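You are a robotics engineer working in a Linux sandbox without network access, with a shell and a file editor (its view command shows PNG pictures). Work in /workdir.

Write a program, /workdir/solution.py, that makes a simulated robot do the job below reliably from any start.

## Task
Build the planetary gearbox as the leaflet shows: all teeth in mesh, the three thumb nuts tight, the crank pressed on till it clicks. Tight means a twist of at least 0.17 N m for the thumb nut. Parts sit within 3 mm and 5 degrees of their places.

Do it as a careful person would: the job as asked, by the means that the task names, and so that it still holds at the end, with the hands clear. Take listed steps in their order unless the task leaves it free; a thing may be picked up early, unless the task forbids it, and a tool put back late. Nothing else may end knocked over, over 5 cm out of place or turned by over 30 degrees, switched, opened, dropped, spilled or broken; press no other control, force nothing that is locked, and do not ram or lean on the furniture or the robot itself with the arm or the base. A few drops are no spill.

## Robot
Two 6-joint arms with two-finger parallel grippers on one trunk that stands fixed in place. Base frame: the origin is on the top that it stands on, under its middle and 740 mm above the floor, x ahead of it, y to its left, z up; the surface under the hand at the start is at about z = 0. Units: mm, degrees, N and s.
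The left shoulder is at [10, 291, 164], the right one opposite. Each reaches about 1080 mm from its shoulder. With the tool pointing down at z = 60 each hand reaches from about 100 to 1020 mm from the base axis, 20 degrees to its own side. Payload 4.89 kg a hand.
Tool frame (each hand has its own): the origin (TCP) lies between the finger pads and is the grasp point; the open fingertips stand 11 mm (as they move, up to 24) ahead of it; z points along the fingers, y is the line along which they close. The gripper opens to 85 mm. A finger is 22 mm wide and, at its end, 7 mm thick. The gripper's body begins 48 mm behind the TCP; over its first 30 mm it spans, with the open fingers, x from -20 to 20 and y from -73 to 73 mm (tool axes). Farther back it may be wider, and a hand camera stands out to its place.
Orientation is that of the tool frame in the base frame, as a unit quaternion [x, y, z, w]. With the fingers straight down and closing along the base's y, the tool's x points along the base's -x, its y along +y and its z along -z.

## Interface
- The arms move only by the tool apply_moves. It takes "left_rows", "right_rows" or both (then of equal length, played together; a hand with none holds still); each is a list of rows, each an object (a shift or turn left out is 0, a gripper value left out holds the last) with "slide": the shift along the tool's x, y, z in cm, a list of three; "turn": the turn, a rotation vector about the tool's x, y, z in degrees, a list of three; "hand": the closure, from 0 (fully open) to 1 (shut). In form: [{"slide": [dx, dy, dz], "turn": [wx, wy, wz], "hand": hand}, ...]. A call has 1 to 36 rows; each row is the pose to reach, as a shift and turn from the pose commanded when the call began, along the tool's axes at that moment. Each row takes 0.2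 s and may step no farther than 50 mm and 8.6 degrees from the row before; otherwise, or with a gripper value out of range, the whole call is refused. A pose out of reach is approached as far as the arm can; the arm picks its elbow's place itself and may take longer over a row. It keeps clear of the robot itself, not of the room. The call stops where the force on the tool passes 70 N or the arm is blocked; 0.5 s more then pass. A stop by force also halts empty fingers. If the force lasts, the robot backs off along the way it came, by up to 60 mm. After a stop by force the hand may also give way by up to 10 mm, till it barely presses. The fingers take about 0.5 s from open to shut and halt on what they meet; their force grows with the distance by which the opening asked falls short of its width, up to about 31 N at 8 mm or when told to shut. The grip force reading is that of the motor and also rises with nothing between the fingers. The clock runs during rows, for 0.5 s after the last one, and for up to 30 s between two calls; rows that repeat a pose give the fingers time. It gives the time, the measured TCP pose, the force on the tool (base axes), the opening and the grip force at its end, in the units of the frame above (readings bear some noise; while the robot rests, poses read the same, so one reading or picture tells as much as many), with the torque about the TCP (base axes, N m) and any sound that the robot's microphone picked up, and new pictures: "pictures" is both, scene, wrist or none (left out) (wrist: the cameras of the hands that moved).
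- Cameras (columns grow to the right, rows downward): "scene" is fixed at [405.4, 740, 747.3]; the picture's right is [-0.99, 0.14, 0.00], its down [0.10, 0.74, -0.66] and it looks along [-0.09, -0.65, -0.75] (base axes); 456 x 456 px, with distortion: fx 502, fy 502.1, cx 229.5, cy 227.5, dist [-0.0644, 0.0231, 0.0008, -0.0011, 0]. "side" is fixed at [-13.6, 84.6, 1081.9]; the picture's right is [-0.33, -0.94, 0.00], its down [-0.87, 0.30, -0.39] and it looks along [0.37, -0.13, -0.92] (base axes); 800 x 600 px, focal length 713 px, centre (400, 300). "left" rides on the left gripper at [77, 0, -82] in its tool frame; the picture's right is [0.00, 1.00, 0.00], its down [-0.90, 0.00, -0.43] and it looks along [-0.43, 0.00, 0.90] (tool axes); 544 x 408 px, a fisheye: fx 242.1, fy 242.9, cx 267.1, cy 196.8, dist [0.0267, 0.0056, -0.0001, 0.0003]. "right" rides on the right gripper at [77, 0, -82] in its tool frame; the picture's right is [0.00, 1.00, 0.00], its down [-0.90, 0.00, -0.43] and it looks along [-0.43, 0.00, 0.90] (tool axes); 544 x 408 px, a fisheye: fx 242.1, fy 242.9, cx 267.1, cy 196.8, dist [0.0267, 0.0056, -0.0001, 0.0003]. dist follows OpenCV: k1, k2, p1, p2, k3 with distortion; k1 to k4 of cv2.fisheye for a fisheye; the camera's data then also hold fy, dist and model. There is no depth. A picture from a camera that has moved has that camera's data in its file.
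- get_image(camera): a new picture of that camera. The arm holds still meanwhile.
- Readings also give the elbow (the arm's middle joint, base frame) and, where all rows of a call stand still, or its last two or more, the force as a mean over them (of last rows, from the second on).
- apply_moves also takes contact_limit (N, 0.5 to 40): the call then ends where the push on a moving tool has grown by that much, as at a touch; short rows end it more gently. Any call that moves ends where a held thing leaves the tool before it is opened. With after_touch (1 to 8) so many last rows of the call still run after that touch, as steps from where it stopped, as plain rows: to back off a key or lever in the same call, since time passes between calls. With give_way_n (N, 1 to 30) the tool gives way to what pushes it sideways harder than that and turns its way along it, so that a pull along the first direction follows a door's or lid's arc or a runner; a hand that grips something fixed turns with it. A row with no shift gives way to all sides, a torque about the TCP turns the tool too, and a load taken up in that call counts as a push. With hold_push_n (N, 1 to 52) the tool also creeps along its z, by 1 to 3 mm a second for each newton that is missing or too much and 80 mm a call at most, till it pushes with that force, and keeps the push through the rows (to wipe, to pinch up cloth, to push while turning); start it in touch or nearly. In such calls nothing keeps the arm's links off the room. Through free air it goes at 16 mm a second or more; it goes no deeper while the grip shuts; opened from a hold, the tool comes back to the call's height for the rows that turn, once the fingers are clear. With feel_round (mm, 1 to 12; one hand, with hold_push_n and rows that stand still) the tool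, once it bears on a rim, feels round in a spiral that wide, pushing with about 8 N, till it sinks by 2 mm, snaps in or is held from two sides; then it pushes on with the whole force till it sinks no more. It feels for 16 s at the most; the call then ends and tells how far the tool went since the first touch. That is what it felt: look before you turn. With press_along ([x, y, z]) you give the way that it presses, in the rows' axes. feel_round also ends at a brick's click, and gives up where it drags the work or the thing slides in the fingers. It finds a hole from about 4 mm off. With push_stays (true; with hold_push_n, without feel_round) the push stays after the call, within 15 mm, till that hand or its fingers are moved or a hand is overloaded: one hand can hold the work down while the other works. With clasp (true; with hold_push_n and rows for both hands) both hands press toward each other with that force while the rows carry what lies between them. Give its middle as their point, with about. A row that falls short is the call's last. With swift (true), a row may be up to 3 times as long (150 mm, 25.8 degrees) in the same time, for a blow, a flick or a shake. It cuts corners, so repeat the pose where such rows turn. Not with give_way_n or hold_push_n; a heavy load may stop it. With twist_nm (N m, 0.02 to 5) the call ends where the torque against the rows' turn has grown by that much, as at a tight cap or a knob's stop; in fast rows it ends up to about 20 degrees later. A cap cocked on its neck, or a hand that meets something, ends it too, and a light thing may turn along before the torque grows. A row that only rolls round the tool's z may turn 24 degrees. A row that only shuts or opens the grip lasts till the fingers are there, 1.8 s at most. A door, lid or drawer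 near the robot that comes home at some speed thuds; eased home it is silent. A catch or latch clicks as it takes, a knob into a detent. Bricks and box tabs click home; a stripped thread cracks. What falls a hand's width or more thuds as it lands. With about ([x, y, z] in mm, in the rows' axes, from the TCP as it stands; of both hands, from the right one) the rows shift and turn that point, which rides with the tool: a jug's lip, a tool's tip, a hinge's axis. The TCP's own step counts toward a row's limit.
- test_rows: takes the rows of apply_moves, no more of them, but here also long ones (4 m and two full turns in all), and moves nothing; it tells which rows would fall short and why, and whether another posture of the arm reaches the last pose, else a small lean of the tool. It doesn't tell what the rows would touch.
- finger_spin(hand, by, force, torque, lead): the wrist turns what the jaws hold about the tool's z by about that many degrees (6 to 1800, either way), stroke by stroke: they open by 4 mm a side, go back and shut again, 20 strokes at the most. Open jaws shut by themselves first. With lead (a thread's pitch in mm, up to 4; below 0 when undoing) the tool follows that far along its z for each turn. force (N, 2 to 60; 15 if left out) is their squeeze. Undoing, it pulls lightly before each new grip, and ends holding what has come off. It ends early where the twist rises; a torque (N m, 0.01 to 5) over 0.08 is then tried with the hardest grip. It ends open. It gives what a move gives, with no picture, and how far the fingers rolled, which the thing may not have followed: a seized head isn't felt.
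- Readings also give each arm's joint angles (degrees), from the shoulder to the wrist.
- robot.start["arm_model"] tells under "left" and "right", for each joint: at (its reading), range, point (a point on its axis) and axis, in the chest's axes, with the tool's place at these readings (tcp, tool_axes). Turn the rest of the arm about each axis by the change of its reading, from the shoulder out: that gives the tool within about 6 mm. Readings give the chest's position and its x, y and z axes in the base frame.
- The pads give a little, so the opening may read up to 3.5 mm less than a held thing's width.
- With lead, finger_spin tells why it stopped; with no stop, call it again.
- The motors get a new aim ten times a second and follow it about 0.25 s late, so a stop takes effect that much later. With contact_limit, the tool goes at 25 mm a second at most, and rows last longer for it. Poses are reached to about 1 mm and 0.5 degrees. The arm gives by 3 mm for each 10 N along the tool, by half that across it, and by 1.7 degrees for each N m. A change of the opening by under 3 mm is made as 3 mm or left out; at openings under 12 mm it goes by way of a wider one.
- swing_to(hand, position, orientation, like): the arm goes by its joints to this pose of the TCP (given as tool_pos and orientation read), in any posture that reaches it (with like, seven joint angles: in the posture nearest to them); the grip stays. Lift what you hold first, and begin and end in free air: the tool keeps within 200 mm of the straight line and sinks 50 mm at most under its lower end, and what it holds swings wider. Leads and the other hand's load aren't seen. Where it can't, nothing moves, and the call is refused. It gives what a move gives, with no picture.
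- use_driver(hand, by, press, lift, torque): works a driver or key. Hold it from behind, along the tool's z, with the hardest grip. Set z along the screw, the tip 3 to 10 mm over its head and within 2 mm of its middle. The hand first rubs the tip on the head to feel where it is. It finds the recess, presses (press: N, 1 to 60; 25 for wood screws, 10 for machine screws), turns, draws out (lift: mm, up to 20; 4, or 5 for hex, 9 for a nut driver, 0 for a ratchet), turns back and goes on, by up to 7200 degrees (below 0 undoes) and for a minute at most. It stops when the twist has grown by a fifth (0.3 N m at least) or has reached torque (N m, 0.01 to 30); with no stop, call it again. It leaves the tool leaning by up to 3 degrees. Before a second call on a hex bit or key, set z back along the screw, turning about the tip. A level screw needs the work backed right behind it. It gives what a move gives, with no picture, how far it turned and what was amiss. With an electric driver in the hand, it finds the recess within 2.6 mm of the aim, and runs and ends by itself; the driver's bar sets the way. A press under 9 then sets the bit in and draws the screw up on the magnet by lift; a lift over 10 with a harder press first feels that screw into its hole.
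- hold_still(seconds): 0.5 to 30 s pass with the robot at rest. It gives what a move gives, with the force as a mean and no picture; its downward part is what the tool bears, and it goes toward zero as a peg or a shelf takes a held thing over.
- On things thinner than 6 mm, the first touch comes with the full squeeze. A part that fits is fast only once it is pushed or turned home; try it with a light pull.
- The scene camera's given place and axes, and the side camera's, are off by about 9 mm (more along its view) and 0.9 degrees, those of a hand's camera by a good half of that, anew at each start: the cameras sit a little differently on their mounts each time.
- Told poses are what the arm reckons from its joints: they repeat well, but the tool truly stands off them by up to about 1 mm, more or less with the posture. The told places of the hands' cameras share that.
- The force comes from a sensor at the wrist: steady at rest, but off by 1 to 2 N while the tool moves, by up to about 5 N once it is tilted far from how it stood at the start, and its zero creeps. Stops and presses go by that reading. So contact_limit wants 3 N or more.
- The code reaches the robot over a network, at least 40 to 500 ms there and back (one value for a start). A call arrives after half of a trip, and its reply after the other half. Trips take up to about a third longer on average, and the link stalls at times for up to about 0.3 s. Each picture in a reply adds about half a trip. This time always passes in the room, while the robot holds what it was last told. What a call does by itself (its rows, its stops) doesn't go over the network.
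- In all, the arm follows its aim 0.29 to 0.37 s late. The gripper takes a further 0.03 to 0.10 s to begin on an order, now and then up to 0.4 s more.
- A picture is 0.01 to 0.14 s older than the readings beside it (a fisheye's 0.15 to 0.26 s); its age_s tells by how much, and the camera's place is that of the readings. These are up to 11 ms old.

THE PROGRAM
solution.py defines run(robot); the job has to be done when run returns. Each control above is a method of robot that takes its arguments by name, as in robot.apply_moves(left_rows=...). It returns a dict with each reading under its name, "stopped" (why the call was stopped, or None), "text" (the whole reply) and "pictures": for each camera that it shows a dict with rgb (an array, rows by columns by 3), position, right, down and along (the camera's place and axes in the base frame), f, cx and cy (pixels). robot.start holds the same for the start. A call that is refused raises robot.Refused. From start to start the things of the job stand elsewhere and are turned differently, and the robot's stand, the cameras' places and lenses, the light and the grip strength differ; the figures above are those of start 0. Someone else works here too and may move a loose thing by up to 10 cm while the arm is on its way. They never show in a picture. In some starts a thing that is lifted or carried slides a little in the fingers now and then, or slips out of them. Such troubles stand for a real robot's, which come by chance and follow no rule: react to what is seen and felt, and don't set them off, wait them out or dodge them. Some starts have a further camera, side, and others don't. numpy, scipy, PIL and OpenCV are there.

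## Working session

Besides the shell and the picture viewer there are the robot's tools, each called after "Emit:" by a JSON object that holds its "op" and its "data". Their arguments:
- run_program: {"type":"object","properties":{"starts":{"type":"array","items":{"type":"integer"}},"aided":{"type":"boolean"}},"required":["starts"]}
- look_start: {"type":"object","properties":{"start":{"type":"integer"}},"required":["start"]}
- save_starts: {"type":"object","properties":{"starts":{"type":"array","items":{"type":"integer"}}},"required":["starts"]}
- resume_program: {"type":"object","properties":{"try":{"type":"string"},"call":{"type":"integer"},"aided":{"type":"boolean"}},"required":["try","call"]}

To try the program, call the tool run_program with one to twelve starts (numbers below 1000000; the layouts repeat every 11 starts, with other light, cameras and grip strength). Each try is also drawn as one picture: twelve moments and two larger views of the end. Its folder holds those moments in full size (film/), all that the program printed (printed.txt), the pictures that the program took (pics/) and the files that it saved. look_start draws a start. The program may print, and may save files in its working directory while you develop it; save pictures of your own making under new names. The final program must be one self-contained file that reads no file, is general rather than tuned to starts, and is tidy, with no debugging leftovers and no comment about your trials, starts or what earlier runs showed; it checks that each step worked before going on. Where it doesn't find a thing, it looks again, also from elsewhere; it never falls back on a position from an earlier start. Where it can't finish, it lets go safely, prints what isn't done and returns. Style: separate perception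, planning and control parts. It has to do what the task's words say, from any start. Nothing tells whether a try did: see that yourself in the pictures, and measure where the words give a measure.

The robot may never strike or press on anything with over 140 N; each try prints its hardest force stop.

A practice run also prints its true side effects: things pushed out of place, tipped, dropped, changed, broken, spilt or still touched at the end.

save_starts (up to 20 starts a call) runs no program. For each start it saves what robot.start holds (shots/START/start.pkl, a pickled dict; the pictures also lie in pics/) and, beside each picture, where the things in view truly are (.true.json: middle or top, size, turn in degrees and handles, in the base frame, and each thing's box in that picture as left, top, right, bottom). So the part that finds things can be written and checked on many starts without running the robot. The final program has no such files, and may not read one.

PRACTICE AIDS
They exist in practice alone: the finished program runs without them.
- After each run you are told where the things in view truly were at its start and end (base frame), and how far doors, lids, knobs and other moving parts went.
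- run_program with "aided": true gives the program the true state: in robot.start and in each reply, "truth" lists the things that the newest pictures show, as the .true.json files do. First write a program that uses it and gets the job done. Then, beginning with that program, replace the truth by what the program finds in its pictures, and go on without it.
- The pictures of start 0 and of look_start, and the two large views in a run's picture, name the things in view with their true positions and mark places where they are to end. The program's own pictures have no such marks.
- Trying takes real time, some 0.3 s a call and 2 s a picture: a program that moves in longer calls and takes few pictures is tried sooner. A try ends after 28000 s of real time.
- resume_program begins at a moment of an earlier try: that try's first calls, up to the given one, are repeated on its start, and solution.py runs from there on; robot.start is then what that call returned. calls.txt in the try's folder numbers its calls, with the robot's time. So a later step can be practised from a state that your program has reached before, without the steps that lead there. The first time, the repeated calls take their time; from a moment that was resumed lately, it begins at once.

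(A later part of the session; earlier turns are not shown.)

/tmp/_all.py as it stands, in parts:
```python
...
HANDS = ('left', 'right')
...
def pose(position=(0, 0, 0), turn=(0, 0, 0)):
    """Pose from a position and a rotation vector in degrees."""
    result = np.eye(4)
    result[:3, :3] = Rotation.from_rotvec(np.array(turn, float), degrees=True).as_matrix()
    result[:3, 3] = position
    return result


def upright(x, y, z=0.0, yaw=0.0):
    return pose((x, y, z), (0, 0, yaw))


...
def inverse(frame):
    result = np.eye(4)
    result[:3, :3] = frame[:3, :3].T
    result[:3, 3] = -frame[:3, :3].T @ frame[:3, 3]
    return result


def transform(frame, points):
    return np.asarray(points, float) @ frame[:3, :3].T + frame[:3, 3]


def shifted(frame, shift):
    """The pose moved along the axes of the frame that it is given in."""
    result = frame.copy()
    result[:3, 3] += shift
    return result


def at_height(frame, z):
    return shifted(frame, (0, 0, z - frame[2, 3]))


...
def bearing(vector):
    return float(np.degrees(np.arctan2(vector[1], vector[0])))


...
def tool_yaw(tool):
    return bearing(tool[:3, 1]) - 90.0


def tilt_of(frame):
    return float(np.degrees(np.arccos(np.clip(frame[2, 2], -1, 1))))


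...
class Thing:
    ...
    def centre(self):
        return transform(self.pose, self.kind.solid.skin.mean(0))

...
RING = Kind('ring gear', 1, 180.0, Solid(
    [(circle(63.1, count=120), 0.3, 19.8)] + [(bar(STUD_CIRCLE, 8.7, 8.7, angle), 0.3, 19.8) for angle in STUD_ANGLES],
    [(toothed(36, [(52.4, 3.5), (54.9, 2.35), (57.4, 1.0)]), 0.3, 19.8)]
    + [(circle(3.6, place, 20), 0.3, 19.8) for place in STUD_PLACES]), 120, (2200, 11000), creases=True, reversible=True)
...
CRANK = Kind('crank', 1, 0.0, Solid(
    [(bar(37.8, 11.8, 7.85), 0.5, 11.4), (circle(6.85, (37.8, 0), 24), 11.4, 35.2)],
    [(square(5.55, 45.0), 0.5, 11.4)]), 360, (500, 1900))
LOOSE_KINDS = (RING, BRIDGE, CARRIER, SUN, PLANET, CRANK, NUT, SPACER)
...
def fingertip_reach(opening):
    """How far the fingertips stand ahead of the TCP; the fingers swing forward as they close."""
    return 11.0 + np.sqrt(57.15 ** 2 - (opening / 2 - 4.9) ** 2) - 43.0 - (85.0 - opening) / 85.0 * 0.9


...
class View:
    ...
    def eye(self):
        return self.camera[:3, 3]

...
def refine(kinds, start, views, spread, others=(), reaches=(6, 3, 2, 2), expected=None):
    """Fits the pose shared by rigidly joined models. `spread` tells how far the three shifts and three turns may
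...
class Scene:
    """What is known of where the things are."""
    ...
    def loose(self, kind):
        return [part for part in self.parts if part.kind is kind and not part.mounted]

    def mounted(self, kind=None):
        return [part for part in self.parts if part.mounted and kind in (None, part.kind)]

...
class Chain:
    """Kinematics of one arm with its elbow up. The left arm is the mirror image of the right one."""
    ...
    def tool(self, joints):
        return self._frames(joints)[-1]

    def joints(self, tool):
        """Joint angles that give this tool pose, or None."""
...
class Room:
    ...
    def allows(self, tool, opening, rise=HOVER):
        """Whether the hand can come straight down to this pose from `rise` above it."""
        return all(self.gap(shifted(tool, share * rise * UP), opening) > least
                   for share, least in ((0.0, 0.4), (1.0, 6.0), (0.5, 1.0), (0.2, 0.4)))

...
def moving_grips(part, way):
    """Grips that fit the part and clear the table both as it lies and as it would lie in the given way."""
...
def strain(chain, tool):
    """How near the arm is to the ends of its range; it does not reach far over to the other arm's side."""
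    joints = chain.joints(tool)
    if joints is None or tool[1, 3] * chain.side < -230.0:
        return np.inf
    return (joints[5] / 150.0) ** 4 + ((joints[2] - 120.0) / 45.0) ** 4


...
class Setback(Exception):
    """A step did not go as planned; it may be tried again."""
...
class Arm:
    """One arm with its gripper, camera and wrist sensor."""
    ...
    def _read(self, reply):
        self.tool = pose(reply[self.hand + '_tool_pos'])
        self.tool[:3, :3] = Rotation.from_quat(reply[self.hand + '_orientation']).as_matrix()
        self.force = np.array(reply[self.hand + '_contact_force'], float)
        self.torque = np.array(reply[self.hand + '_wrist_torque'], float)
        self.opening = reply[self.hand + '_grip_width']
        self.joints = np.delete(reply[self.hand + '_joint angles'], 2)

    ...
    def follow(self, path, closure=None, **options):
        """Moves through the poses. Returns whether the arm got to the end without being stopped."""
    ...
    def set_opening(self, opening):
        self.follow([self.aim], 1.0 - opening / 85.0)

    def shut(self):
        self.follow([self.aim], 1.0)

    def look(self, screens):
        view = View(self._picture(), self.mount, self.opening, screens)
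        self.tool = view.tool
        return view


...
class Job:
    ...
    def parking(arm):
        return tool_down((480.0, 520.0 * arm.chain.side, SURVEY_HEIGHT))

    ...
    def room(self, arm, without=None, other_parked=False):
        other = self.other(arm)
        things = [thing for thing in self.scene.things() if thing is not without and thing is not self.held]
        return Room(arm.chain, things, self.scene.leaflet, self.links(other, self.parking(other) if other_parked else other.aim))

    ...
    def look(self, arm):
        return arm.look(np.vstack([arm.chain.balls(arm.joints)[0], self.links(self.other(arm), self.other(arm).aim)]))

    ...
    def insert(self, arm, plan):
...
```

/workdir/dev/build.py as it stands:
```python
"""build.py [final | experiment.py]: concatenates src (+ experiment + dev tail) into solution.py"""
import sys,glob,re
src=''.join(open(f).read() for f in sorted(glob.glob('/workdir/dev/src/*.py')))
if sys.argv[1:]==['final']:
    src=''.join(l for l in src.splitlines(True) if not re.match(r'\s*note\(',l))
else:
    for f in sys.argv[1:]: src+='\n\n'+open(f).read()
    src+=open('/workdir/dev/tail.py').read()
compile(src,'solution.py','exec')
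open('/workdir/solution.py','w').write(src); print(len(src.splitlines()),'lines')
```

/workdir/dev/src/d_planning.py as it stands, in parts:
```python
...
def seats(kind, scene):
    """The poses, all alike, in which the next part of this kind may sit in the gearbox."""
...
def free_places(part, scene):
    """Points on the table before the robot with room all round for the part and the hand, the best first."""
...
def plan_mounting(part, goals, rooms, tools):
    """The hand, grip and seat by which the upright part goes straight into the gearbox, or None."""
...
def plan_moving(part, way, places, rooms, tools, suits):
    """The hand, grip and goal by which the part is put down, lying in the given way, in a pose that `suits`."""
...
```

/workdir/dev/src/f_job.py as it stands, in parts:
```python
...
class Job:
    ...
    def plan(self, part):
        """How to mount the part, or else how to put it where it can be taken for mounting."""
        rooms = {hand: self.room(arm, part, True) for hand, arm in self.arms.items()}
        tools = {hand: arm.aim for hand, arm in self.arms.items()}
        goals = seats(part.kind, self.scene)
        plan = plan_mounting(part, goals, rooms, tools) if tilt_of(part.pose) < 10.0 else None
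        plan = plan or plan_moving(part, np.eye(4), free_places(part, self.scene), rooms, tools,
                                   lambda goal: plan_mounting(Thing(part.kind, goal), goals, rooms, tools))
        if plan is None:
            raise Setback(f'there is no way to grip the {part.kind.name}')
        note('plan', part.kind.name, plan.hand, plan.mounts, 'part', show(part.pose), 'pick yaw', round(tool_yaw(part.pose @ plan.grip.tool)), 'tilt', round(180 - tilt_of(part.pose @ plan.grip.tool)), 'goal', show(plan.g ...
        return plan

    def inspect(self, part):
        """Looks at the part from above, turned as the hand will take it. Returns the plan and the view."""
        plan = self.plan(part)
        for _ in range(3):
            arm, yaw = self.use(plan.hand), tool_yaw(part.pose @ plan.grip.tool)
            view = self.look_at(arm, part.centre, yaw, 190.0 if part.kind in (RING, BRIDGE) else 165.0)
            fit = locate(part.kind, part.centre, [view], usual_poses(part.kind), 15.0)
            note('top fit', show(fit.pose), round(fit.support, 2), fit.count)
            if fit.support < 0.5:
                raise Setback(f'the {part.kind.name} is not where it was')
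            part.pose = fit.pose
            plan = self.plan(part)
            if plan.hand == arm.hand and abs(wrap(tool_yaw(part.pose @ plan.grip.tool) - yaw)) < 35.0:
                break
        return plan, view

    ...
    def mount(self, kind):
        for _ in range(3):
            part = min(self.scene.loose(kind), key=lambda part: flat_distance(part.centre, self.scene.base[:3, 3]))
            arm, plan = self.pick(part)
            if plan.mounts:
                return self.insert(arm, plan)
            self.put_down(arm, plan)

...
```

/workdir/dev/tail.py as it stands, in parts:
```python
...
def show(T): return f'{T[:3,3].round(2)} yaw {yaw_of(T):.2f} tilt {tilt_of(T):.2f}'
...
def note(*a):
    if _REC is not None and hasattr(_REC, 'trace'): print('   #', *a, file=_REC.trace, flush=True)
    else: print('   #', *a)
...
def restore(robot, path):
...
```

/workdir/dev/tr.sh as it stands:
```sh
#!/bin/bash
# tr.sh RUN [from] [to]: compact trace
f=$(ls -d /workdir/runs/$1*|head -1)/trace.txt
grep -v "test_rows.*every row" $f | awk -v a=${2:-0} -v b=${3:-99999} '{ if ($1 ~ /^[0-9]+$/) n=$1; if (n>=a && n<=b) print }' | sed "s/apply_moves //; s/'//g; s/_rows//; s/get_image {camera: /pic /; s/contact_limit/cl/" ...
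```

Emit:
{"op": "resume_program", "data": {"try": "011_start0", "call": 371}}

```text
start 0: the program ran to its end; ended at 825 s after 64 calls; force stops 0; side effects: gb nut1 is still touched; gb bridge is still touched; picture: runs/013_start0/film.png
truly, at the start (base frame, mm): gearbox base middle [270.0, -40.0, 29.0], turned -129.0 degrees; ring gear middle [228.0, 211.0, 10.0], turned -87.0 degrees; planet carrier middle [278.0, 391.0, 14.0], turned 121.0 degrees; planet gear middle [364.0, 120.0, 12.0], turned 125.0 degrees; planet gear middle [458.0, -52.0, 12.0], turned 120.0 degrees; planet gear middle [425.0, 222.0, 12.0], turned -76.0 degrees; sun gear middle [483.0, 331.0, 26.0], turned 122.0 degrees; spacer middle [277.0, -308.0, 8.0], turned -152.0 degrees; spacer middle [439.0, -453.0, 8.0], turned -97.0 degrees; spacer middle [230.0, -285.0, 8.0], turned -114.0 degrees; bearing bridge middle [374.0, -323.0, 7.0], turned 96.0 degrees; thumb nut middle [457.0, 53.0, 7.0], turned 112.0 degrees; thumb nut middle [235.0, -406.0, 7.0], turned 118.0 degrees; thumb nut middle [453.0, -155.0, 7.0], turned -26.0 degrees; crank middle [197.0, -214.0, 10.0], turned -153.0 degrees; gearbox leaflet middle [624.0, -52.0, 133.0], turned -86.0 degrees
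truly, at the end (base frame, mm): gearbox base middle [271.0, -38.0, 29.0], turned -129.0 degrees; ring gear middle [277.0, -42.0, 20.0], turned -130.0 degrees; planet carrier middle [264.0, -32.0, 24.0], turned -131.0 degrees; planet gear middle [244.0, -14.0, 30.0], turned 112.0 degrees; planet gear middle [264.0, -73.0, 30.0], turned 113.0 degrees; planet gear middle [306.0, -26.0, 30.0], turned -66.0 degrees; sun gear middle [271.0, -38.0, 44.0], turned 120.0 degrees; spacer middle [206.0, -63.0, 38.0], turned -155.0 degrees; spacer middle [325.0, -82.0, 38.0], turned -93.0 degrees; spacer middle [281.0, 31.0, 38.0], turned -116.0 degrees; bearing bridge middle [254.0, -44.0, 52.0], turned 111.0 degrees; thumb nut middle [282.0, 30.0, 57.0], turned -74.0 degrees; thumb nut middle [235.0, -406.0, 7.0], turned 118.0 degrees; thumb nut middle [453.0, -155.0, 7.0], turned -26.0 degrees; crank middle [197.0, -214.0, 10.0], turned -153.0 degrees; gearbox leaflet middle [624.0, -52.0, 133.0], turned -86.0 degrees
calls 64 real 273 cpu 3
```

```bash
cd /workdir; W=300 dev/tr.sh 013 | grep -v "hold_still\|pic left"
```

```text
   # free [0.03 0.03 0.03 0.04 0.03 0.03]
7 {left: 2} t=754.5 p=[281.8, 30.4, 78.5] F=[-0.8, -0.5, 0.6] M=[0.07, -0.11, 0.02] w=35.2 g=0.1  
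8 {left: 10} t=757.2 p=[281.7, 30.6, 78.2] F=[0.1, -0.2, 0.4] M=[0.01, 0.03, 0.04] w=35.2 g=0.0  
9 {left: 1} t=758.4 p=[281.4, 30.8, 78.2] F=[-1.3, 0.2, 1.1] M=[0.07, 0.0, 0.04] w=23.6 g=30.9  
   # ring [271.49 -37.43  10.12] yaw -9.23 tilt 0.00 0.4893487522824102
11 {left: 12, twist_nm: 0.08, hold_push_n: 4.0} t=762.0 p=[281.3, 30.5, 77.2] F=[-5.3, 1.3, 4.8] M=[0.11, -0.1, 0.06] w=23.6 g=31.1  
   # stroke True -180.22941130461047 [0.03 0.04 0.03]
   # ring [270.73 -37.44  10.08] yaw -9.42 tilt 0.00 0.4431718061674009
16 {left: 1} t=767.5 p=[281.4, 30.5, 77.2] F=[-0.8, -0.5, 0.8] M=[0.08, -0.14, 0.02] w=32.8 g=0.1  
17 {left: 10} t=770.2 p=[281.6, 30.1, 76.1] F=[-0.1, -0.9, 0.7] M=[0.12, -0.01, 0.04] w=32.8 g=0.0  
18 {left: 1} t=771.3 p=[281.4, 30.2, 76.1] F=[-0.9, 0.3, 1.1] M=[0.1, 0.08, 0.02] w=23.6 g=30.8  
19 {left: 12, twist_nm: 0.08, hold_push_n: 4.0} t=774.9 p=[281.8, 30.4, 75.5] F=[-0.6, 3.9, 6.1] M=[0.12, 0.09, 0.07] w=23.6 g=31.0  
   # stroke True -180.22895294524977 [0.06 0.05 0.04]
   # ring [271.17 -37.57  10.17] yaw -9.46 tilt 0.00 0.4683882457702582
24 {left: 1} t=780.2 p=[281.7, 30.4, 75.4] F=[0.3, -0.7, 0.7] M=[0.08, 0.04, 0.05] w=32.8 g=0.1  
25 {left: 10} t=783.0 p=[282.1, 30.4, 73.9] F=[-0.3, -0.2, 0.7] M=[0.04, -0.06, 0.03] w=32.8 g=0.0  
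26 {left: 1} t=784.1 p=[281.7, 30.8, 73.9] F=[-0.1, 3.9, 1.7] M=[0.05, -0.04, 0.04] w=22.8 g=30.9  
27 {left: 12, twist_nm: 0.08, hold_push_n: 4.0} t=785.5 p=[282.1, 30.5, 73.8] F=[-0.3, -0.5, 1.3] M=[0.07, 0.02, 0.0] w=22.8 g=31.0 STOP row 5 (left hand): the torque grew by the amount asked; the commanded pose is now the measured one 
   # stroke False 13.326046169832097 [0.05 0.04 0.03]
   # ring [271.71 -37.52   9.88] yaw -9.56 tilt 0.00 0.4891857506361323
32 {left: 2} t=790.4 p=[282.1, 30.5, 73.8] F=[-0.7, -0.7, 1.0] M=[0.08, -0.12, 0.04] w=22.8 g=30.9  
   # step 11.364271507380522 [0.03 0.03 0.02]
36 {left: 2} t=794.9 p=[282.1, 30.5, 73.8] F=[0.2, -0.7, 1.4] M=[0.07, 0.02, 0.05] w=22.8 g=30.7  
   # step 9.289526402775621 [0.04 0.04 0.03]
40 {left: 2} t=799.3 p=[282.1, 30.5, 73.8] F=[-0.6, 0.5, 1.0] M=[-0.06, -0.07, 0.06] w=22.8 g=31.0  
   # step 7.452918648838875 [0.06 0.04 0.04]
44 {left: 2} t=803.7 p=[282.1, 30.5, 73.8] F=[-0.1, -0.4, 0.3] M=[0.06, -0.02, 0.08] w=22.8 g=31.6  
   # step 5.387243588089447 [0.08 0.07 0.05]
48 {left: 2} t=808.4 p=[282.1, 30.5, 73.8] F=[0.1, -0.5, 1.1] M=[0.06, -0.01, 0.09] w=22.8 g=30.7  
   # step 3.4367468876926637 [0.07 0.07 0.08]
52 {left: 2} t=812.8 p=[282.1, 30.5, 73.8] F=[-0.6, 0.5, 1.2] M=[-0.06, -0.06, 0.09] w=22.8 g=30.6  
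   # step 1.37504508171439 [0.08 0.07 0.06]
56 {left: 2} t=817.3 p=[282.1, 30.5, 73.8] F=[-1.2, -0.4, 0.0] M=[-0.02, -0.15, 0.08] w=22.8 g=30.6  
   # step -0.45836791670944876 [0.06 0.07 0.06]
60 {left: 2} t=821.7 p=[282.1, 30.5, 73.8] F=[-0.8, 0.0, 1.4] M=[0.06, -0.13, 0.1] w=22.8 g=31.2  
   # step -2.520630360392431 [0.1  0.09 0.08]
   # ring [271.89 -37.75   9.9 ] yaw -9.57 tilt 0.00 0.4498546511627907
```

```bash
cd /workdir; cat > dev/x/nut4.py <<'EOF'
def run(robot):
    job=restore(robot,'/workdir/runs/011_start0/ck363.pkl'); sc=job.scene
    arm=job.arms['left']; arm._read(robot.start); arm.aim=arm.tool
    def spin(a,step): return [arm.aim@pose(turn=(0,0,x)) for x in np.arange(step,a+step/100,step)]
    def ring():
        v=job.look(arm); f=refine([RING],sc.mounted(RING)[0].pose,[v],(10,10,.5,.01,.01,5),[],(10,5,3,2)); sc.mounted(RING)[0].pose=f.pose; note('ring',show(f.pose),f.support, 'tool yaw',tool_yaw(v.tool), round(_time.time()%1000))
    r=robot.finger_spin(hand='left',by=900,lead=1.0,force=15,torque=0.25); arm._read(r); arm.aim=arm.tool; ring()
    arm.follow(spin(-192,-24)); robot.hold_still(seconds=0.5)
    arm.shut(); ring()
    for i in range(3):
        arm.follow(spin(3,1))
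    ring()
    for i in range(9):
        arm.follow(spin(4 if i<2 else 18,2),hold_push_n=12.0,push_stays=True); arm.aim=arm.tool
        ring()
EOF
python dev/build.py dev/x/nut4.py
```

```text
1572 lines
```

Emit:
{"op": "resume_program", "data": {"try": "011_start0", "call": 371}}

```text
start 0: the program ran to its end; ended at 833 s after 19 calls; force stops 0; side effects: gb nut1 is still touched; gb bridge is still touched; picture: runs/014_start0/film.png
truly, at the start (base frame, mm): gearbox base middle [270.0, -40.0, 29.0], turned -129.0 degrees; ring gear middle [228.0, 211.0, 10.0], turned -87.0 degrees; planet carrier middle [278.0, 391.0, 14.0], turned 121.0 degrees; planet gear middle [364.0, 120.0, 12.0], turned 125.0 degrees; planet gear middle [458.0, -52.0, 12.0], turned 120.0 degrees; planet gear middle [425.0, 222.0, 12.0], turned -76.0 degrees; sun gear middle [483.0, 331.0, 26.0], turned 122.0 degrees; spacer middle [277.0, -308.0, 8.0], turned -152.0 degrees; spacer middle [439.0, -453.0, 8.0], turned -97.0 degrees; spacer middle [230.0, -285.0, 8.0], turned -114.0 degrees; bearing bridge middle [374.0, -323.0, 7.0], turned 96.0 degrees; thumb nut middle [457.0, 53.0, 7.0], turned 112.0 degrees; thumb nut middle [235.0, -406.0, 7.0], turned 118.0 degrees; thumb nut middle [453.0, -155.0, 7.0], turned -26.0 degrees; crank middle [197.0, -214.0, 10.0], turned -153.0 degrees; gearbox leaflet middle [624.0, -52.0, 133.0], turned -86.0 degrees
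truly, at the end (base frame, mm): gearbox base middle [270.0, -36.0, 29.0], turned -130.0 degrees; ring gear middle [275.0, -41.0, 20.0], turned -131.0 degrees; planet carrier middle [264.0, -30.0, 24.0], turned -132.0 degrees; planet gear middle [244.0, -13.0, 30.0], turned 111.0 degrees; planet gear middle [263.0, -72.0, 30.0], turned 111.0 degrees; planet gear middle [305.0, -26.0, 30.0], turned -68.0 degrees; sun gear middle [270.0, -36.0, 44.0], turned 119.0 degrees; spacer middle [205.0, -60.0, 38.0], turned -156.0 degrees; spacer middle [323.0, -81.0, 38.0], turned -95.0 degrees; spacer middle [282.0, 32.0, 37.0], turned -118.0 degrees; bearing bridge middle [253.0, -42.0, 52.0], turned 109.0 degrees; thumb nut middle [282.0, 31.0, 56.0], turned 63.0 degrees; thumb nut middle [235.0, -406.0, 7.0], turned 118.0 degrees; thumb nut middle [453.0, -155.0, 7.0], turned -26.0 degrees; crank middle [197.0, -214.0, 10.0], turned -153.0 degrees; gearbox leaflet middle [624.0, -52.0, 133.0], turned -86.0 degrees
Traceback (most recent call last):
  File "solution.py", line 1548, in run
    _main(_REC)
    ~~~~~^^^^^^
  File "solution.py", line 1506, in run
    arm.follow(spin(4 if i<2 else 18,2),hold_push_n=12.0,push_stays=True); arm.aim=arm.tool
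    ~~~~~~~~~~^^^^^^^^^^^^^^^^^^^^^^^^^^^^^^^^^^^^^^^^^^^^^^^^^^^^^^^^^^^
  File "solution.py", line 1209, in follow
    self._halt(poses)
    ~~~~~~~~~~^^^^^^^
  File "solution.py", line 1221, in _halt
    raise Slip(f'a part slipped out of the {self.hand} hand')
<run_path>.Slip: a part slipped out of the left hand

calls 19 real 129 cpu 4
```

```bash
cd /workdir; W=300 dev/tr.sh 014 | grep -v "pic left"; uptime; ps aux --sort=-%cpu | head -5
```

```text
1 finger_spin {hand: left, by: 900, lead: 1.0, force: 15, torque: 0.25} t=811.1 p=[282.1, 31.4, 76.2] F=[0.1, -0.9, 0.3] M=[0.13, 0.0, 0.01] w=35.2 g=0.1 STOP the twist at the wrist rose to the torque asked for fingers rolled: 731.0 | strokes: 7 | stopped: the twist at the wrist rose to the torque a
   # ring [271.2  -37.15   9.93] yaw -10.09 tilt 0.00 0.45231846019247596 tool yaw -28.89970068128744 322
3 {left: 8} t=813.8 p=[282.1, 31.5, 75.8] F=[-0.7, -0.5, 0.7] M=[0.08, -0.13, 0.02] w=35.2 g=0.0  left hand out of reach, approached as far as the arm can: row 7 (row 7: joint 6 at its end (1 is at the shoulder); short by 1.0 mm and 7.0 degrees)
4 hold_still {seconds: 0.5} t=814.9 p=[480.6, -520.3, 327.9] F=[0.3, 0.6, 0.2] M=[-0.11, 0.03, -0.01] w=37.6 g=0.2  
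5 {left: 1} t=816.0 p=[282.0, 31.5, 76.0] F=[-1.5, -0.1, 0.8] M=[-0.07, -0.02, 0.04] w=24.0 g=30.9  
   # ring [270.67 -36.21  10.23] yaw -10.09 tilt 0.00 0.48541278708876473 tool yaw -227.39094272825986 326
7 {left: 3} t=818.0 p=[282.1, 31.5, 75.9] F=[-0.9, 0.2, 1.8] M=[0.11, -0.07, 0.2] w=24.0 g=30.2  
8 {left: 3} t=819.3 p=[282.2, 31.4, 75.9] F=[-0.3, -0.5, 0.4] M=[0.03, -0.05, 0.16] w=24.0 g=31.2  
9 {left: 3} t=820.6 p=[282.2, 31.4, 75.9] F=[-0.7, -0.6, 1.1] M=[0.05, -0.1, 0.12] w=23.6 g=30.5  
   # ring [270.26 -36.33  10.37] yaw -10.36 tilt 0.00 0.47018633540372673 tool yaw -236.25678339542503 335
11 {left: 2, hold_push_n: 12.0, push_stays: True} t=822.2 p=[282.3, 30.9, 75.3] F=[-2.5, 1.4, 13.5] M=[0.1, 0.06, 0.0] w=23.2 g=30.7  
   # ring [270.53 -36.35  10.48] yaw -10.15 tilt 0.00 0.452760736196319 tool yaw -240.44938682169433 339
13 {left: 2, hold_push_n: 12.0, push_stays: True} t=823.7 p=[282.4, 30.7, 74.9] F=[-3.6, -1.8, 11.4] M=[0.09, -0.04, 0.12] w=22.8 g=30.3  
   # ring [270.45 -36.41  10.49] yaw -10.43 tilt 0.00 0.4609279609279609 tool yaw -244.2644138339788 343
15 {left: 9, hold_push_n: 12.0, push_stays: True} t=826.9 p=[282.2, 30.4, 73.3] F=[-2.4, -1.1, 11.1] M=[-0.08, 0.13, 0.07] w=23.6 g=30.6  
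   # ring [270.1  -36.04  10.12] yaw -10.81 tilt 0.00 0.47985781990521326 tool yaw -262.48275341054307 353
17 {left: 9, hold_push_n: 12.0, push_stays: True} t=829.8 p=[281.8, 31.0, 71.3] F=[-3.5, -2.1, 9.8] M=[0.13, -0.07, 0.11] w=23.6 g=30.6  
   # ring [270.27 -36.13  10.28] yaw -10.85 tilt 0.00 0.46679946879150064 tool yaw 79.66169755370481 361
19 {left: 9, hold_push_n: 12.0, push_stays: True} t=832.9 p=[282.8, 32.3, 70.0] F=[-0.3, 0.6, 1.5] M=[-0.11, -0.12, 0.36] w=23.6 g=30.0 STOP row 9 (left hand): the held thing left the tool; the commanded pose is now the measured one 
   # Traceback (most recent call last):
  File "solution.py", line 1548, in run
    _main(_REC)
    ~~~~~^^^^^^
  File "solution.py", line 1506, in run
    arm.follow(spin(4 if i<2 else 18,2),hold_push_n=12.0,push_stays=True); arm.aim=arm.tool
    ~~~~~~~~~~^^^^^^^^^^^^^^^^^^^^^^^^^^^^^^^^^^^^^^^^^^^^^^^^^^^^^^^^^^^
  File "solution.py", line 1209, in follow
    self._halt(poses)
    ~~~~~~~~~~^^^^^^^
  File "solution.py", line 1221, in _halt
    raise Slip(fa part slipped out of the {self.hand} hand)
<run_path>.Slip: a part slipped out of the left hand

 16:50:29 up  1:47,  0 users,  load average: 0.02, 0.03, 0.07
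USER       PID %CPU %MEM    VSZ   RSS TTY      STAT START   TIME COMMAND
root      1635  0.4  0.0      0     0 ?        I    15:38   0:18 [kdamond.0]
root         1  0.4  0.3  66452 13944 ?        S<Ll 15:02   0:26 /process_api --firecracker-init --addr 0.0.0.0:2024 --max-ws-buffer-size 32768 --block-local-connections --log-vsock-port 5002 --control-vsock-port 5001 --listen-vsock-port 2024 --tcp-readiness-only --auth-required
```

```bash
cd /workdir; cat > dev/x/nut5.py <<'EOF'
def run(robot):
    job=restore(robot,'/workdir/runs/011_start0/ck363.pkl'); sc=job.scene
    arm=job.arms['left']; arm._read(robot.start); arm.aim=arm.tool
    def spin(a,step): return [arm.aim@pose(turn=(0,0,x)) for x in np.arange(step,a+step/100,step)]
    def truth():
        r=robot.get_image(camera='left'); T=r['truth']; T=T['things'] if isinstance(T,dict) else T
        b=[t for t in T if t['name']=='gearbox base']; n=[t for t in T if t['name']=='thumb nut' and t['centre'][2]>40]
        note('tool',round(tool_yaw(arm.tool),1),'base',[t['yaw'] for t in b],'nut',[(t['yaw'],t['centre'][2]) for t in n], round(_time.time()%1000))
    truth()
    arm.follow([shifted(p,(0,0,1.0)) for p in spin(-168,-24)])
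    for tw in (.1,.15,.2,.25,.3,.35,.45):
        arm.shut(); truth()
        arm.follow(spin(24,2),twist_nm=tw); truth()
        arm.set_opening(31)
    r=robot.finger_spin(hand='left',by=120,lead=1.0,force=40,torque=0.4); arm._read(r); truth()
EOF
python dev/build.py dev/x/nut5.py
```

```text
1572 lines
```

Emit:
{"op": "resume_program", "data": {"try": "014_start0", "call": 372, "aided": true}}

```text
start 0: the program ran to its end; ended at 862 s after 39 calls; force stops 0; side effects: none; picture: runs/015_start0/film.png
truly, at the start (base frame, mm): gearbox base middle [270.0, -40.0, 29.0], turned -129.0 degrees; ring gear middle [228.0, 211.0, 10.0], turned -87.0 degrees; planet carrier middle [278.0, 391.0, 14.0], turned 121.0 degrees; planet gear middle [364.0, 120.0, 12.0], turned 125.0 degrees; planet gear middle [458.0, -52.0, 12.0], turned 120.0 degrees; planet gear middle [425.0, 222.0, 12.0], turned -76.0 degrees; sun gear middle [483.0, 331.0, 26.0], turned 122.0 degrees; spacer middle [277.0, -308.0, 8.0], turned -152.0 degrees; spacer middle [439.0, -453.0, 8.0], turned -97.0 degrees; spacer middle [230.0, -285.0, 8.0], turned -114.0 degrees; bearing bridge middle [374.0, -323.0, 7.0], turned 96.0 degrees; thumb nut middle [457.0, 53.0, 7.0], turned 112.0 degrees; thumb nut middle [235.0, -406.0, 7.0], turned 118.0 degrees; thumb nut middle [453.0, -155.0, 7.0], turned -26.0 degrees; crank middle [197.0, -214.0, 10.0], turned -153.0 degrees; gearbox leaflet middle [624.0, -52.0, 133.0], turned -86.0 degrees
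truly, at the end (base frame, mm): gearbox base middle [243.0, -26.0, 29.0], turned -160.0 degrees; ring gear middle [246.0, -32.0, 20.0], turned -161.0 degrees; planet carrier middle [240.0, -17.0, 24.0], turned -162.0 degrees; planet gear middle [232.0, 8.0, 30.0], turned 82.0 degrees; planet gear middle [219.0, -53.0, 30.0], turned 81.0 degrees; planet gear middle [279.0, -33.0, 30.0], turned -97.0 degrees; sun gear middle [243.0, -26.0, 44.0], turned 89.0 degrees; spacer middle [176.0, -14.0, 38.0], turned 174.0 degrees; spacer middle [267.0, -91.0, 38.0], turned -125.0 degrees; spacer middle [288.0, 27.0, 37.0], turned -148.0 degrees; bearing bridge middle [226.0, -22.0, 52.0], turned 79.0 degrees; thumb nut middle [288.0, 27.0, 56.0], turned 43.0 degrees; thumb nut middle [235.0, -406.0, 7.0], turned 118.0 degrees; thumb nut middle [453.0, -155.0, 7.0], turned -26.0 degrees; crank middle [197.0, -214.0, 10.0], turned -153.0 degrees; gearbox leaflet middle [624.0, -52.0, 133.0], turned -86.0 degrees
calls 39 real 91 cpu 1
```

```bash
cd /workdir; W=260 dev/tr.sh 015 | grep -v "pic left"
```

```text
   # tool -29.0 base [-130.0] nut [(78.0, 56.0)] 581
2 {left: 7} t=813.4 p=[281.7, 31.6, 76.7] F=[-0.3, -0.7, 0.3] M=[0.1, -0.06, 0.01] w=35.2 g=0.1  left hand out of reach, approached as far as the arm can: row 7 (row 7: joint 6 at its end (1 is at the shoulder); short by 1.0 mm and 7.0 degrees)
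3 {left: 1} t=814.5 p=[281.5, 31.8, 76.7] F=[-1.0, 1.0, 1.3] M=[0.06, 0.15, 0.09] w=24.0 g=31.1  
   # tool -227.3 base [-130.0] nut [(78.0, 56.0)] 584
5 {left: 12, twist_nm: 0.1} t=815.7 p=[281.7, 31.7, 76.7] F=[0.0, -1.2, 0.1] M=[0.17, -0.09, -0.19] w=24.0 g=30.7 STOP row 2 (left hand): the torque grew by the amount asked; the commanded pose is now the measured one 
   # tool -228.4 base [-130.0] nut [(78.0, 56.0)] 587
7 {left: 1} t=817.0 p=[281.7, 31.7, 76.6] F=[-0.4, -0.7, -0.1] M=[0.11, -0.08, 0.01] w=30.8 g=0.1  
8 {left: 1} t=818.1 p=[281.5, 31.9, 76.7] F=[-1.6, -0.7, -0.1] M=[0.05, -0.11, 0.0] w=24.0 g=31.1  
   # tool -227.6 base [-130.0] nut [(79.0, 56.0)] 590
10 {left: 12, twist_nm: 0.15} t=821.8 p=[281.6, 31.7, 76.6] F=[-0.1, -0.6, 0.9] M=[0.08, -0.06, -0.15] w=22.8 g=30.9 STOP row 11 (left hand): the torque grew by the amount asked; the commanded pose is now the measured one 
   # tool -245.9 base [-130.0] nut [(78.0, 56.0)] 597
12 {left: 1} t=823.1 p=[281.6, 31.7, 76.6] F=[-0.1, -1.0, 0.7] M=[0.15, -0.04, 0.03] w=31.2 g=0.1  
13 {left: 1} t=824.3 p=[281.6, 31.8, 76.6] F=[-0.2, -1.2, 1.0] M=[0.18, -0.17, 0.0] w=22.8 g=31.1  
   # tool -245.4 base [-130.0] nut [(78.0, 56.0)] 601
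15 {left: 12, twist_nm: 0.2} t=825.5 p=[281.6, 31.7, 76.6] F=[0.3, -0.2, 1.2] M=[0.05, 0.0, -0.13] w=22.8 g=30.9 STOP row 3 (left hand): the torque grew by the amount asked; the commanded pose is now the measured one 
   # tool -246.3 base [-130.0] nut [(78.0, 56.0)] 603
17 {left: 1} t=826.8 p=[281.6, 31.8, 76.5] F=[0.1, -0.5, 0.3] M=[0.07, -0.01, 0.03] w=31.2 g=0.0  
18 {left: 1} t=828.0 p=[281.5, 31.9, 76.6] F=[-0.5, 0.8, 1.3] M=[0.05, 0.1, 0.07] w=22.8 g=31.0  
   # tool -246.1 base [-130.0] nut [(79.0, 56.0)] 607
20 {left: 12, twist_nm: 0.25} t=829.3 p=[281.7, 31.8, 76.6] F=[0.7, -0.5, 0.5] M=[0.09, -0.04, -0.13] w=22.8 g=30.9 STOP row 3 (left hand): the torque grew by the amount asked; the commanded pose is now the measured one 
   # tool -247.3 base [-130.0] nut [(78.0, 56.0)] 610
22 {left: 1} t=830.6 p=[281.7, 31.8, 76.6] F=[-0.2, -0.6, 0.6] M=[0.08, -0.06, 0.0] w=31.2 g=0.0  
23 {left: 1} t=831.7 p=[281.7, 32.0, 76.7] F=[0.2, -0.1, 0.2] M=[0.17, -0.14, 0.0] w=22.8 g=31.4  
   # tool -247.2 base [-130.0] nut [(78.0, 56.0)] 614
25 {left: 12, twist_nm: 0.3} t=833.0 p=[281.9, 31.9, 76.7] F=[0.8, -0.2, 0.0] M=[0.02, -0.04, -0.11] w=22.8 g=30.6 STOP row 3 (left hand): the torque grew by the amount asked; the commanded pose is now the measured one 
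   # tool -248.0 base [-130.0] nut [(78.0, 56.0)] 617
27 {left: 1} t=834.2 p=[281.9, 31.9, 76.6] F=[0.1, -0.2, -0.1] M=[0.02, -0.02, 0.01] w=31.2 g=0.1  
28 {left: 1} t=835.4 p=[281.8, 32.1, 76.7] F=[-1.2, 0.5, 0.9] M=[0.1, -0.08, 0.06] w=22.8 g=31.0  
   # tool -248.0 base [-130.0] nut [(78.0, 56.0)] 621
30 {left: 12, twist_nm: 0.35} t=836.9 p=[282.2, 32.0, 76.7] F=[0.0, -1.1, 0.8] M=[0.14, -0.11, 0.0] w=23.2 g=30.9 STOP row 3 (left hand): the torque grew by the amount asked; the commanded pose is now the measured one 
   # tool -251.2 base [-131.0] nut [(76.0, 56.0)] 625
32 {left: 1} t=838.2 p=[282.2, 32.0, 76.6] F=[-0.6, -1.0, 1.0] M=[0.13, -0.09, 0.02] w=31.2 g=0.0  
33 {left: 1} t=839.3 p=[282.2, 32.1, 76.8] F=[-1.2, 0.7, 2.2] M=[0.07, -0.21, 0.07] w=23.2 g=31.3  
   # tool -251.0 base [-131.0] nut [(76.0, 56.0)] 629
35 {left: 12, twist_nm: 0.45} t=843.0 p=[282.5, 32.0, 76.7] F=[-0.3, -0.8, 0.6] M=[0.11, -0.06, 0.15] w=23.6 g=30.6  
   # tool 85.4 base [-132.0] nut [(74.0, 56.0)] 637
37 {left: 1} t=844.5 p=[282.5, 32.0, 76.7] F=[-0.2, -0.8, 0.3] M=[0.11, -0.05, 0.02] w=30.8 g=0.1  
38 finger_spin {hand: left, by: 120, lead: 1.0, force: 40, torque: 0.4} t=862.0 p=[283.4, 30.6, 77.1] F=[-0.1, -0.6, 0.2] M=[0.07, -0.02, 0.03] w=36.0 g=0.1  fingers rolled: 120.0 | strokes: 3
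   # tool -33.8 base [-160.0] nut [(43.0, 56.0)] 670
```

```bash
cd /workdir
cat > /tmp/t6.py <<'EOF'
import sys; sys.path.insert(0,'/workdir/dev')
from load import *
import load
K={k.name:k for k in LOOSE_KINDS}
def setup(k):
    s=pickle.load(open(f'/workdir/shots/{k}/start.pkl','rb'))
    job=Job.__new__(Job); job.held=job.load=None; job.arms={}
    for h in HANDS:
        a=job.arms[h]=Arm.__new__(Arm); a.hand=h; a.chain=Chain(s['arm_model'][h],np.array(s['chest position'])); a.aim=job.parking(a); a.opening=85; a.joints=a.chain.joints(a.aim)
    lf,base,parts=pickle.load(open(f'/tmp/scene{k}.pkl','rb'))
    sc=job.scene=Scene(np.eye(4)); sc.leaflet=lf; sc.base=base; sc.parts=[Thing(K[n],at_height(p,0) if tilt_of(p)<10 else p if n=='crank' else upright(*p[:2,3])) for n,p in parts]
    return job
if __name__=='__main__':
  for k in range(11):
    job=setup(k); sc=job.scene
    part=sc.loose(CRANK)[0]; sc.parts=[part]
    rooms={h:job.room(a,part,True) for h,a in job.arms.items()}
    print(k,part.centre.round(),'knob dir',round(bearing(part.pose[:3,2])),'up',part.pose[2,:3].round(2))
    way=part.pose
    for name,w in (('flip',np.eye(4)),('lying',way)):
        G=list(moving_grips(part,w))
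        print('   ',name,len(G),{h:[int(round(np.degrees(np.arcsin(-(part.pose@g.tool)[2,0])))) for g in G if strain(r.chain,part.pose@g.tool)<np.inf and r.allows(part.pose@g.tool,g.opening)] for h,r in rooms.items()})
  for g in moving_grips(part,np.eye(4)): print(g.cost, round(np.degrees(np.arcsin(-(part.pose@g.tool)[2,0]))), round(np.degrees(np.arcsin(-g.tool[2,0]))), inverse(g.tool)[:3,3], transform(inverse(g.tool),(37.8,0,26)), fingertip_reach(14))
EOF
python /tmp/t6.py
```

```text
0 [ 199. -217.   10.] knob dir 117 up [-0.1   0.99  0.  ]
    flip 6 {'left': [], 'right': []}
    lying 51 {'left': [], 'right': [15, 20, -20, -15, -10, -5, 0, 5, 10, -20, -15, -10, -5, 0, 5, 10, 15, 20]}
1 [ 371. -396.   10.] knob dir 67 up [-0.1   0.99 -0.  ]
    flip 6 {'left': [], 'right': [40, 45, -59, -55, -50, -45]}
    lying 53 {'left': [], 'right': [-5, 0, 5, 10, 15, 20, 40, 45, -30, -25, -20, -15, -10, -5, 0, 5, 10, -59, -55, -50, -45, -40, -20, -15, -10, -5, 0, 5, -10, -5, 0, 5, 10, 15, 20, 25, 30]}
2 [ 458. -333.   10.] knob dir -120 up [-0.1   0.99 -0.  ]
    flip 6 {'left': [], 'right': [40, 45, -59, -55, -50, -45]}
    lying 53 {'left': [], 'right': [-25, -20, -15, -10, -5, 0, 5, 10, 15, 20, 40, 45, -30, -25, -20, -15, -10, -5, 0, 5, 10, -59, -55, -50, -45, -40, -20, -15, -10, -5, 0, 5, 10, 15, 20, 25, -10, -5, 0, 5, 10, 15, 20, 25]}
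3 [ 246. -426.   10.] knob dir 60 up [-0.1   0.99 -0.  ]
    flip 6 {'left': [], 'right': [40, 45, -59, -55, -50, -45]}
    lying 53 {'left': [], 'right': [40, 45, -59, -55, -50, -45, -40]}
4 [ 298. -240.   10.] knob dir 178 up [-0.1   0.99 -0.  ]
    flip 6 {'left': [], 'right': []}
    lying 53 {'left': [], 'right': [-45, -40, -35, -30, -25, -20, -15, -10, -5, 0, -30, -25, -20, -15, -10, -5, 0, 5, 10, -10, -5, 0, 5, 10, 15, 20, 25, 30]}
5 [ 140. -199.   10.] knob dir -62 up [-0.1   0.99  0.  ]
    flip 6 {'left': [], 'right': []}
    lying 49 {'left': [], 'right': [-40, -35, -30, -25, -20, -15, -10, -5, 0, 5, -25, -20, -5, 0, 5, 10, 15, 20, 25, 30, 35, 40, 20, 25]}
6 [ 249. -295.   10.] knob dir 149 up [-0.1   0.99 -0.  ]
    flip 6 {'left': [], 'right': []}
    lying 57 {'left': [], 'right': [-45, -35, -30, -25, -20, -15, -10, -5, 5, 10, 15, 20, 25, 30, 35]}
7 [ 171. -301.   10.] knob dir 2 up [-0.1   0.99 -0.  ]
    flip 6 {'left': [], 'right': [40, 45, -59, -55, -50, -45]}
    lying 53 {'left': [], 'right': [10, 15, 20, 40, 45, -59, -55, -50, -45, -40]}
8 [349. -47.  10.] knob dir -75 up [-0.1   0.99 -0.  ]
    flip 6 {'left': [40, 45, -59, -55, -50, -45], 'right': [40, 45, -59, -55, -50, -45]}
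    lying 57 {'left': [-45, -40, -35, -30, -25, -20, -15, -10, -5, 0, 5, 10, 15, 20, 40, 45, -35, -30, -25, -20, -15, -10, -5, 0, 5, 10, 15, -59, -55, -50, -45, -40, -20, -15, -10, -5, 0, 5, 10, 15, 20, 25, 30, 35, 40, 45, -15, -10, -5, 0, 5, 10, 15, 20, 25, 30, 35], 'right': [-45, -40, -35, -30, -25, -20, -15, -10, -5, 0, 5, 10, 15, 20, 40, 45, -35, -30, -25, -20, -15, -10, -5, 0, 5, 10, 15, -59, -55, -50, -45, -40, -20, -15, -10, -5, 0, 5, 10, 15, 20, 25, 30, 35, 40, 45, -15, -10, -5, 0, 5, 10, 15, 20, 25, 30, 35]}
9 [ 316. -297.   10.] knob dir -152 up [-0.1   0.99  0.  ]
    flip 6 {'left': [], 'right': []}
    lying 49 {'left': [], 'right': [-45, -40, -35, -30, -25, -20, -15, -10, -5, 0, -25, -20, -15, -10, -5, 0, 0, 5, 10, 15, 20, 25, 30, 35, 40, 45, 0, 5, 10, 15, 20, 25]}
10 [ 106. -277.   10.] knob dir -138 up [-0.1   0.99 -0.  ]
    flip 6 {'left': [], 'right': []}
    lying 51 {'left': [], 'right': [40, 45]}
5.063354967388386 40 -50 [-12.92  37.8   38.57] [ 7.    0.   21.86] 24.359639584329244
5.060719816736615 45 -45 [-11.38  37.8   40.24] [ 7.    0.   21.86] 24.359639584329244
5.053131725168906 -59 30 [  6.   -37.8   44.38] [-7.    0.   21.86] 24.359639584329244
5.055529340631909 -55 35 [  7.91 -37.8   43.16] [-7.    0.   21.86] 24.359639584329244
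5.058084584417617 -50 40 [  9.71 -37.8   41.78] [-7.    0.   21.86] 24.359639584329244
5.060719816736615 -45 45 [ 11.38 -37.8   40.24] [-7.    0.   21.86] 24.359639584329244
```

```bash
cd /workdir; python - <<'EOF'
p='dev/src/d_planning.py'
s=open(p).read()
s+='''

def plan_step(part, scene, rooms, tools):
    """How to mount the part, or else how to put it down so that it can be mounted or at least be stood upright."""
    kind, goals = part.kind, seats(part.kind, scene)
    plan = plan_mounting(part, goals, rooms, tools) if tilt_of(part.pose) < 10.0 else None
    if plan is not None:
        return plan
    places = free_places(part, scene)
    plan = plan_moving(part, np.eye(4), places, rooms, tools, lambda goal: plan_mounting(Thing(kind, goal), goals, rooms, tools))
    if plan is not None:
        return plan
    for way in [part.pose]:
        onward = list(moving_grips(Thing(kind, way), np.eye(4)))
        plan = plan or plan_moving(part, way, places, rooms, tools, lambda goal: any(
            strain(room.chain, goal @ grip.tool) < 1.0 and room.allows(goal @ grip.tool, grip.opening + 10.0)
            for grip in onward for room in rooms.values()))
    return plan
'''
open(p,'w').write(s)
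f='dev/src/f_job.py'
s=open(f).read()
a=s.index("        goals = seats(part.kind, self.scene)"); b=s.index("        if plan is None:\n            raise Setback(f'there is no way")
s=s[:a]+"        plan = plan_step(part, self.scene, rooms, tools)\n"+s[b:]
open(f,'w').write(s)
EOF
sed -i 's/for _ in range(3)/for _ in range(4)/' /tmp/t4.py; (python /tmp/t4.py 0 1 2 3 4 > /tmp/o1.txt & python /tmp/t4.py 5 6 7 8 9 10 > /tmp/o2.txt; wait); cat /tmp/o1.txt /tmp/o2.txt
```

```text
0 ring:l plan:l(move 10>10 36mm 5.2s) plan:l plan:l plan:r plan:l sun :l spac:r(move 10>10 120mm 5.1s) spac:r spac:r(move 5>5 67mm 2.0s) spac:r spac:r bear:r thum:l thum:r thum:r(move 15>15 104mm 3.0s) thum:r cran:r(move 16>16 24mm 0.6s) cran:r(move 60>30 43mm 1.7s) cran:r
1 ring:l plan:l(move 10>10 41mm 5.7s) plan:l plan:l plan:l plan:l sun :l spac:l spac:r spac:r(move 15>15 88mm 3.0s) spac:r bear:r thum:l thum:r thum:r cran:r(move 55>35 30mm 0.3s) cran:r
2 ring:l plan:l plan:r plan:l plan:l(move 15>15 63mm 5.4s) plan:l sun :l spac:l spac:r spac:r(move 20>20 93mm 2.1s) spac:r bear:r thum:l thum:l thum:r(move 10>10 77mm 2.8s) thum:r cran:r(move 40>50 12mm 0.2s) cran:r
3 ring:l plan:l(move 10>10 147mm 5.1s) plan:l plan:l plan:l plan:l sun :l(move 10>10 36mm 1.3s) sun :l spac:r spac:r spac:r bear:r thum:r thum:r(move 10>10 34mm 3.0s) thum:r thum:r(move 10>10 107mm 4.6s) thum:r cran:r(move 60>30 74mm 0.5s) cran:r
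4 ring:l plan:l(move 10>10 164mm 5.5s) plan:l plan:r plan:l plan:l sun :l(move 25>25 98mm 3.5s) sun :l spac:r spac:r spac:r bear:r thum:r thum:r(move 10>10 73mm 6.3s) thum:r thum:r(move 20>20 109mm 2.3s) thum:r cran:r(move 6>6 23mm 0.7s) cran:r(move 45>45 34mm 0.5s) cran:r
5 ring:l plan:l plan:l plan:l plan:l(move 20>20 121mm 5.0s) plan:l sun :l spac:r spac:r(move 15>15 107mm 6.3s) spac:r spac:l bear:r thum:r thum:r thum:l cran:r(move 6>6 18mm 0.5s) cran:r(move 60>30 35mm 0.5s) cran:r
6 ring:l plan:l plan:l plan:l plan:l sun :l spac:r spac:r spac:r bear:r thum:r thum:r thum:r cran:r(move 10>10 16mm 0.4s) cran:r(move 60>30 44mm 0.6s) cran:r
7 ring:l plan:l plan:r plan:l plan:l sun :l(move 5>5 19mm 1.7s) sun :l spac:r(move 15>15 112mm 3.2s) spac:r spac:r spac:r(move 20>20 108mm 1.9s) spac:r bear:r thum:r thum:r thum:r(move 10>10 27mm 1.4s) thum:r cran:r(move 60>30 115mm 1.7s) cran:r
8 ring:l plan:l(move 10>10 273mm 3.8s) plan:l plan:l plan:l plan:l sun :l(move 5>5 17mm 1.6s) sun :l spac:r spac:l spac:r bear:r thum:r thum:r(move 5>5 48mm 8.9s) thum:l thum:r cran:r(move 60>30 28mm 0.5s) cran:r
9 ring:l plan:l plan:l plan:l(move 5>5 74mm 4.4s) plan:l plan:l sun :l(move 5>5 12mm 2.3s) sun :l spac:r spac:r spac:r(move 15>15 122mm 2.0s) spac:r bear:r thum:r thum:r thum:r(move 35>35 143mm 3.7s) thum:r cran:r(move 6>6 17mm 0.5s) cran:r(move 50>40 20mm 0.3s) cran:r
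10 ring:l plan:l plan:r plan:l plan:l sun :l spac:l spac:r spac:r(move 25>25 133mm 3.0s) spac:r bear:r thum:r thum:r(move 10>10 60mm 3.0s) thum:r thum:r cran:r(move 40>40 53mm 0.9s) cran:r(move 60>30 106mm 2.2s) NOROUTE2 NOROUTE3 cran:r
```

```bash
cd /workdir; cat > dev/x/crank1.py <<'EOF'
def run(robot):
    job=restore(robot,'/workdir/runs/010_start0/ck338.pkl'); sc=job.scene
    job.mount(CRANK)
EOF
sed -i 's/        for _ in range(3):\n            part = min/XX/' dev/src/f_job.py; python dev/build.py dev/x/crank1.py
```

```text
1575 lines
```

Emit:
{"op": "resume_program", "data": {"try": "010_start0", "call": 338}}

```text
start 0: the program ran to its end; ended at 623 s after 19 calls; force stops 0; side effects: gb crank is still touched; picture: runs/016_start0/film.png
truly, at the start (base frame, mm): gearbox base middle [270.0, -40.0, 29.0], turned -129.0 degrees; ring gear middle [228.0, 211.0, 10.0], turned -87.0 degrees; planet carrier middle [278.0, 391.0, 14.0], turned 121.0 degrees; planet gear middle [364.0, 120.0, 12.0], turned 125.0 degrees; planet gear middle [458.0, -52.0, 12.0], turned 120.0 degrees; planet gear middle [425.0, 222.0, 12.0], turned -76.0 degrees; sun gear middle [483.0, 331.0, 26.0], turned 122.0 degrees; spacer middle [277.0, -308.0, 8.0], turned -152.0 degrees; spacer middle [439.0, -453.0, 8.0], turned -97.0 degrees; spacer middle [230.0, -285.0, 8.0], turned -114.0 degrees; bearing bridge middle [374.0, -323.0, 7.0], turned 96.0 degrees; thumb nut middle [457.0, 53.0, 7.0], turned 112.0 degrees; thumb nut middle [235.0, -406.0, 7.0], turned 118.0 degrees; thumb nut middle [453.0, -155.0, 7.0], turned -26.0 degrees; crank middle [197.0, -214.0, 10.0], turned -153.0 degrees; gearbox leaflet middle [624.0, -52.0, 133.0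], turned -86.0 degrees
truly, at the end (base frame, mm): gearbox base middle [270.0, -40.0, 29.0], turned -129.0 degrees; ring gear middle [276.0, -44.0, 20.0], turned -129.0 degrees; planet carrier middle [264.0, -34.0, 24.0], turned -131.0 degrees; planet gear middle [244.0, -17.0, 30.0], turned 112.0 degrees; planet gear middle [264.0, -76.0, 30.0], turned 113.0 degrees; planet gear middle [305.0, -28.0, 30.0], turned -66.0 degrees; sun gear middle [271.0, -40.0, 44.0], turned 120.0 degrees; spacer middle [206.0, -65.0, 38.0], turned -155.0 degrees; spacer middle [325.0, -83.0, 38.0], turned -94.0 degrees; spacer middle [281.0, 28.0, 38.0], turned -116.0 degrees; bearing bridge middle [254.0, -46.0, 52.0], turned 110.0 degrees; thumb nut middle [457.0, 53.0, 7.0], turned 112.0 degrees; thumb nut middle [235.0, -406.0, 7.0], turned 118.0 degrees; thumb nut middle [453.0, -155.0, 7.0], turned -26.0 degrees; crank middle [197.0, -214.0, 55.0], turned -153.0 degrees
Traceback (most recent call last):
  File "solution.py", line 1551, in run
    _main(_REC)
    ~~~~~^^^^^^
  File "solution.py", line 1510, in run
    job.mount(CRANK)
    ~~~~~~~~~^^^^^^^
  File "solution.py", line 1495, in mount
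    self.put_down(arm, plan)
    ~~~~~~~~~~~~~^^^^^^^^^^^
  File "solution.py", line 1422, in put_down
    self.go(arm, shifted(goal, HOVER * UP))
    ~~~~~~~^^^^^^^^^^^^^^^^^^^^^^^^^^^^^^^^
  File "solution.py", line 1309, in go
    raise Setback(f'the {arm.hand} arm has no clear path')
<run_path>.Setback: the right arm has no clear path

calls 19 real 17 cpu 10
```

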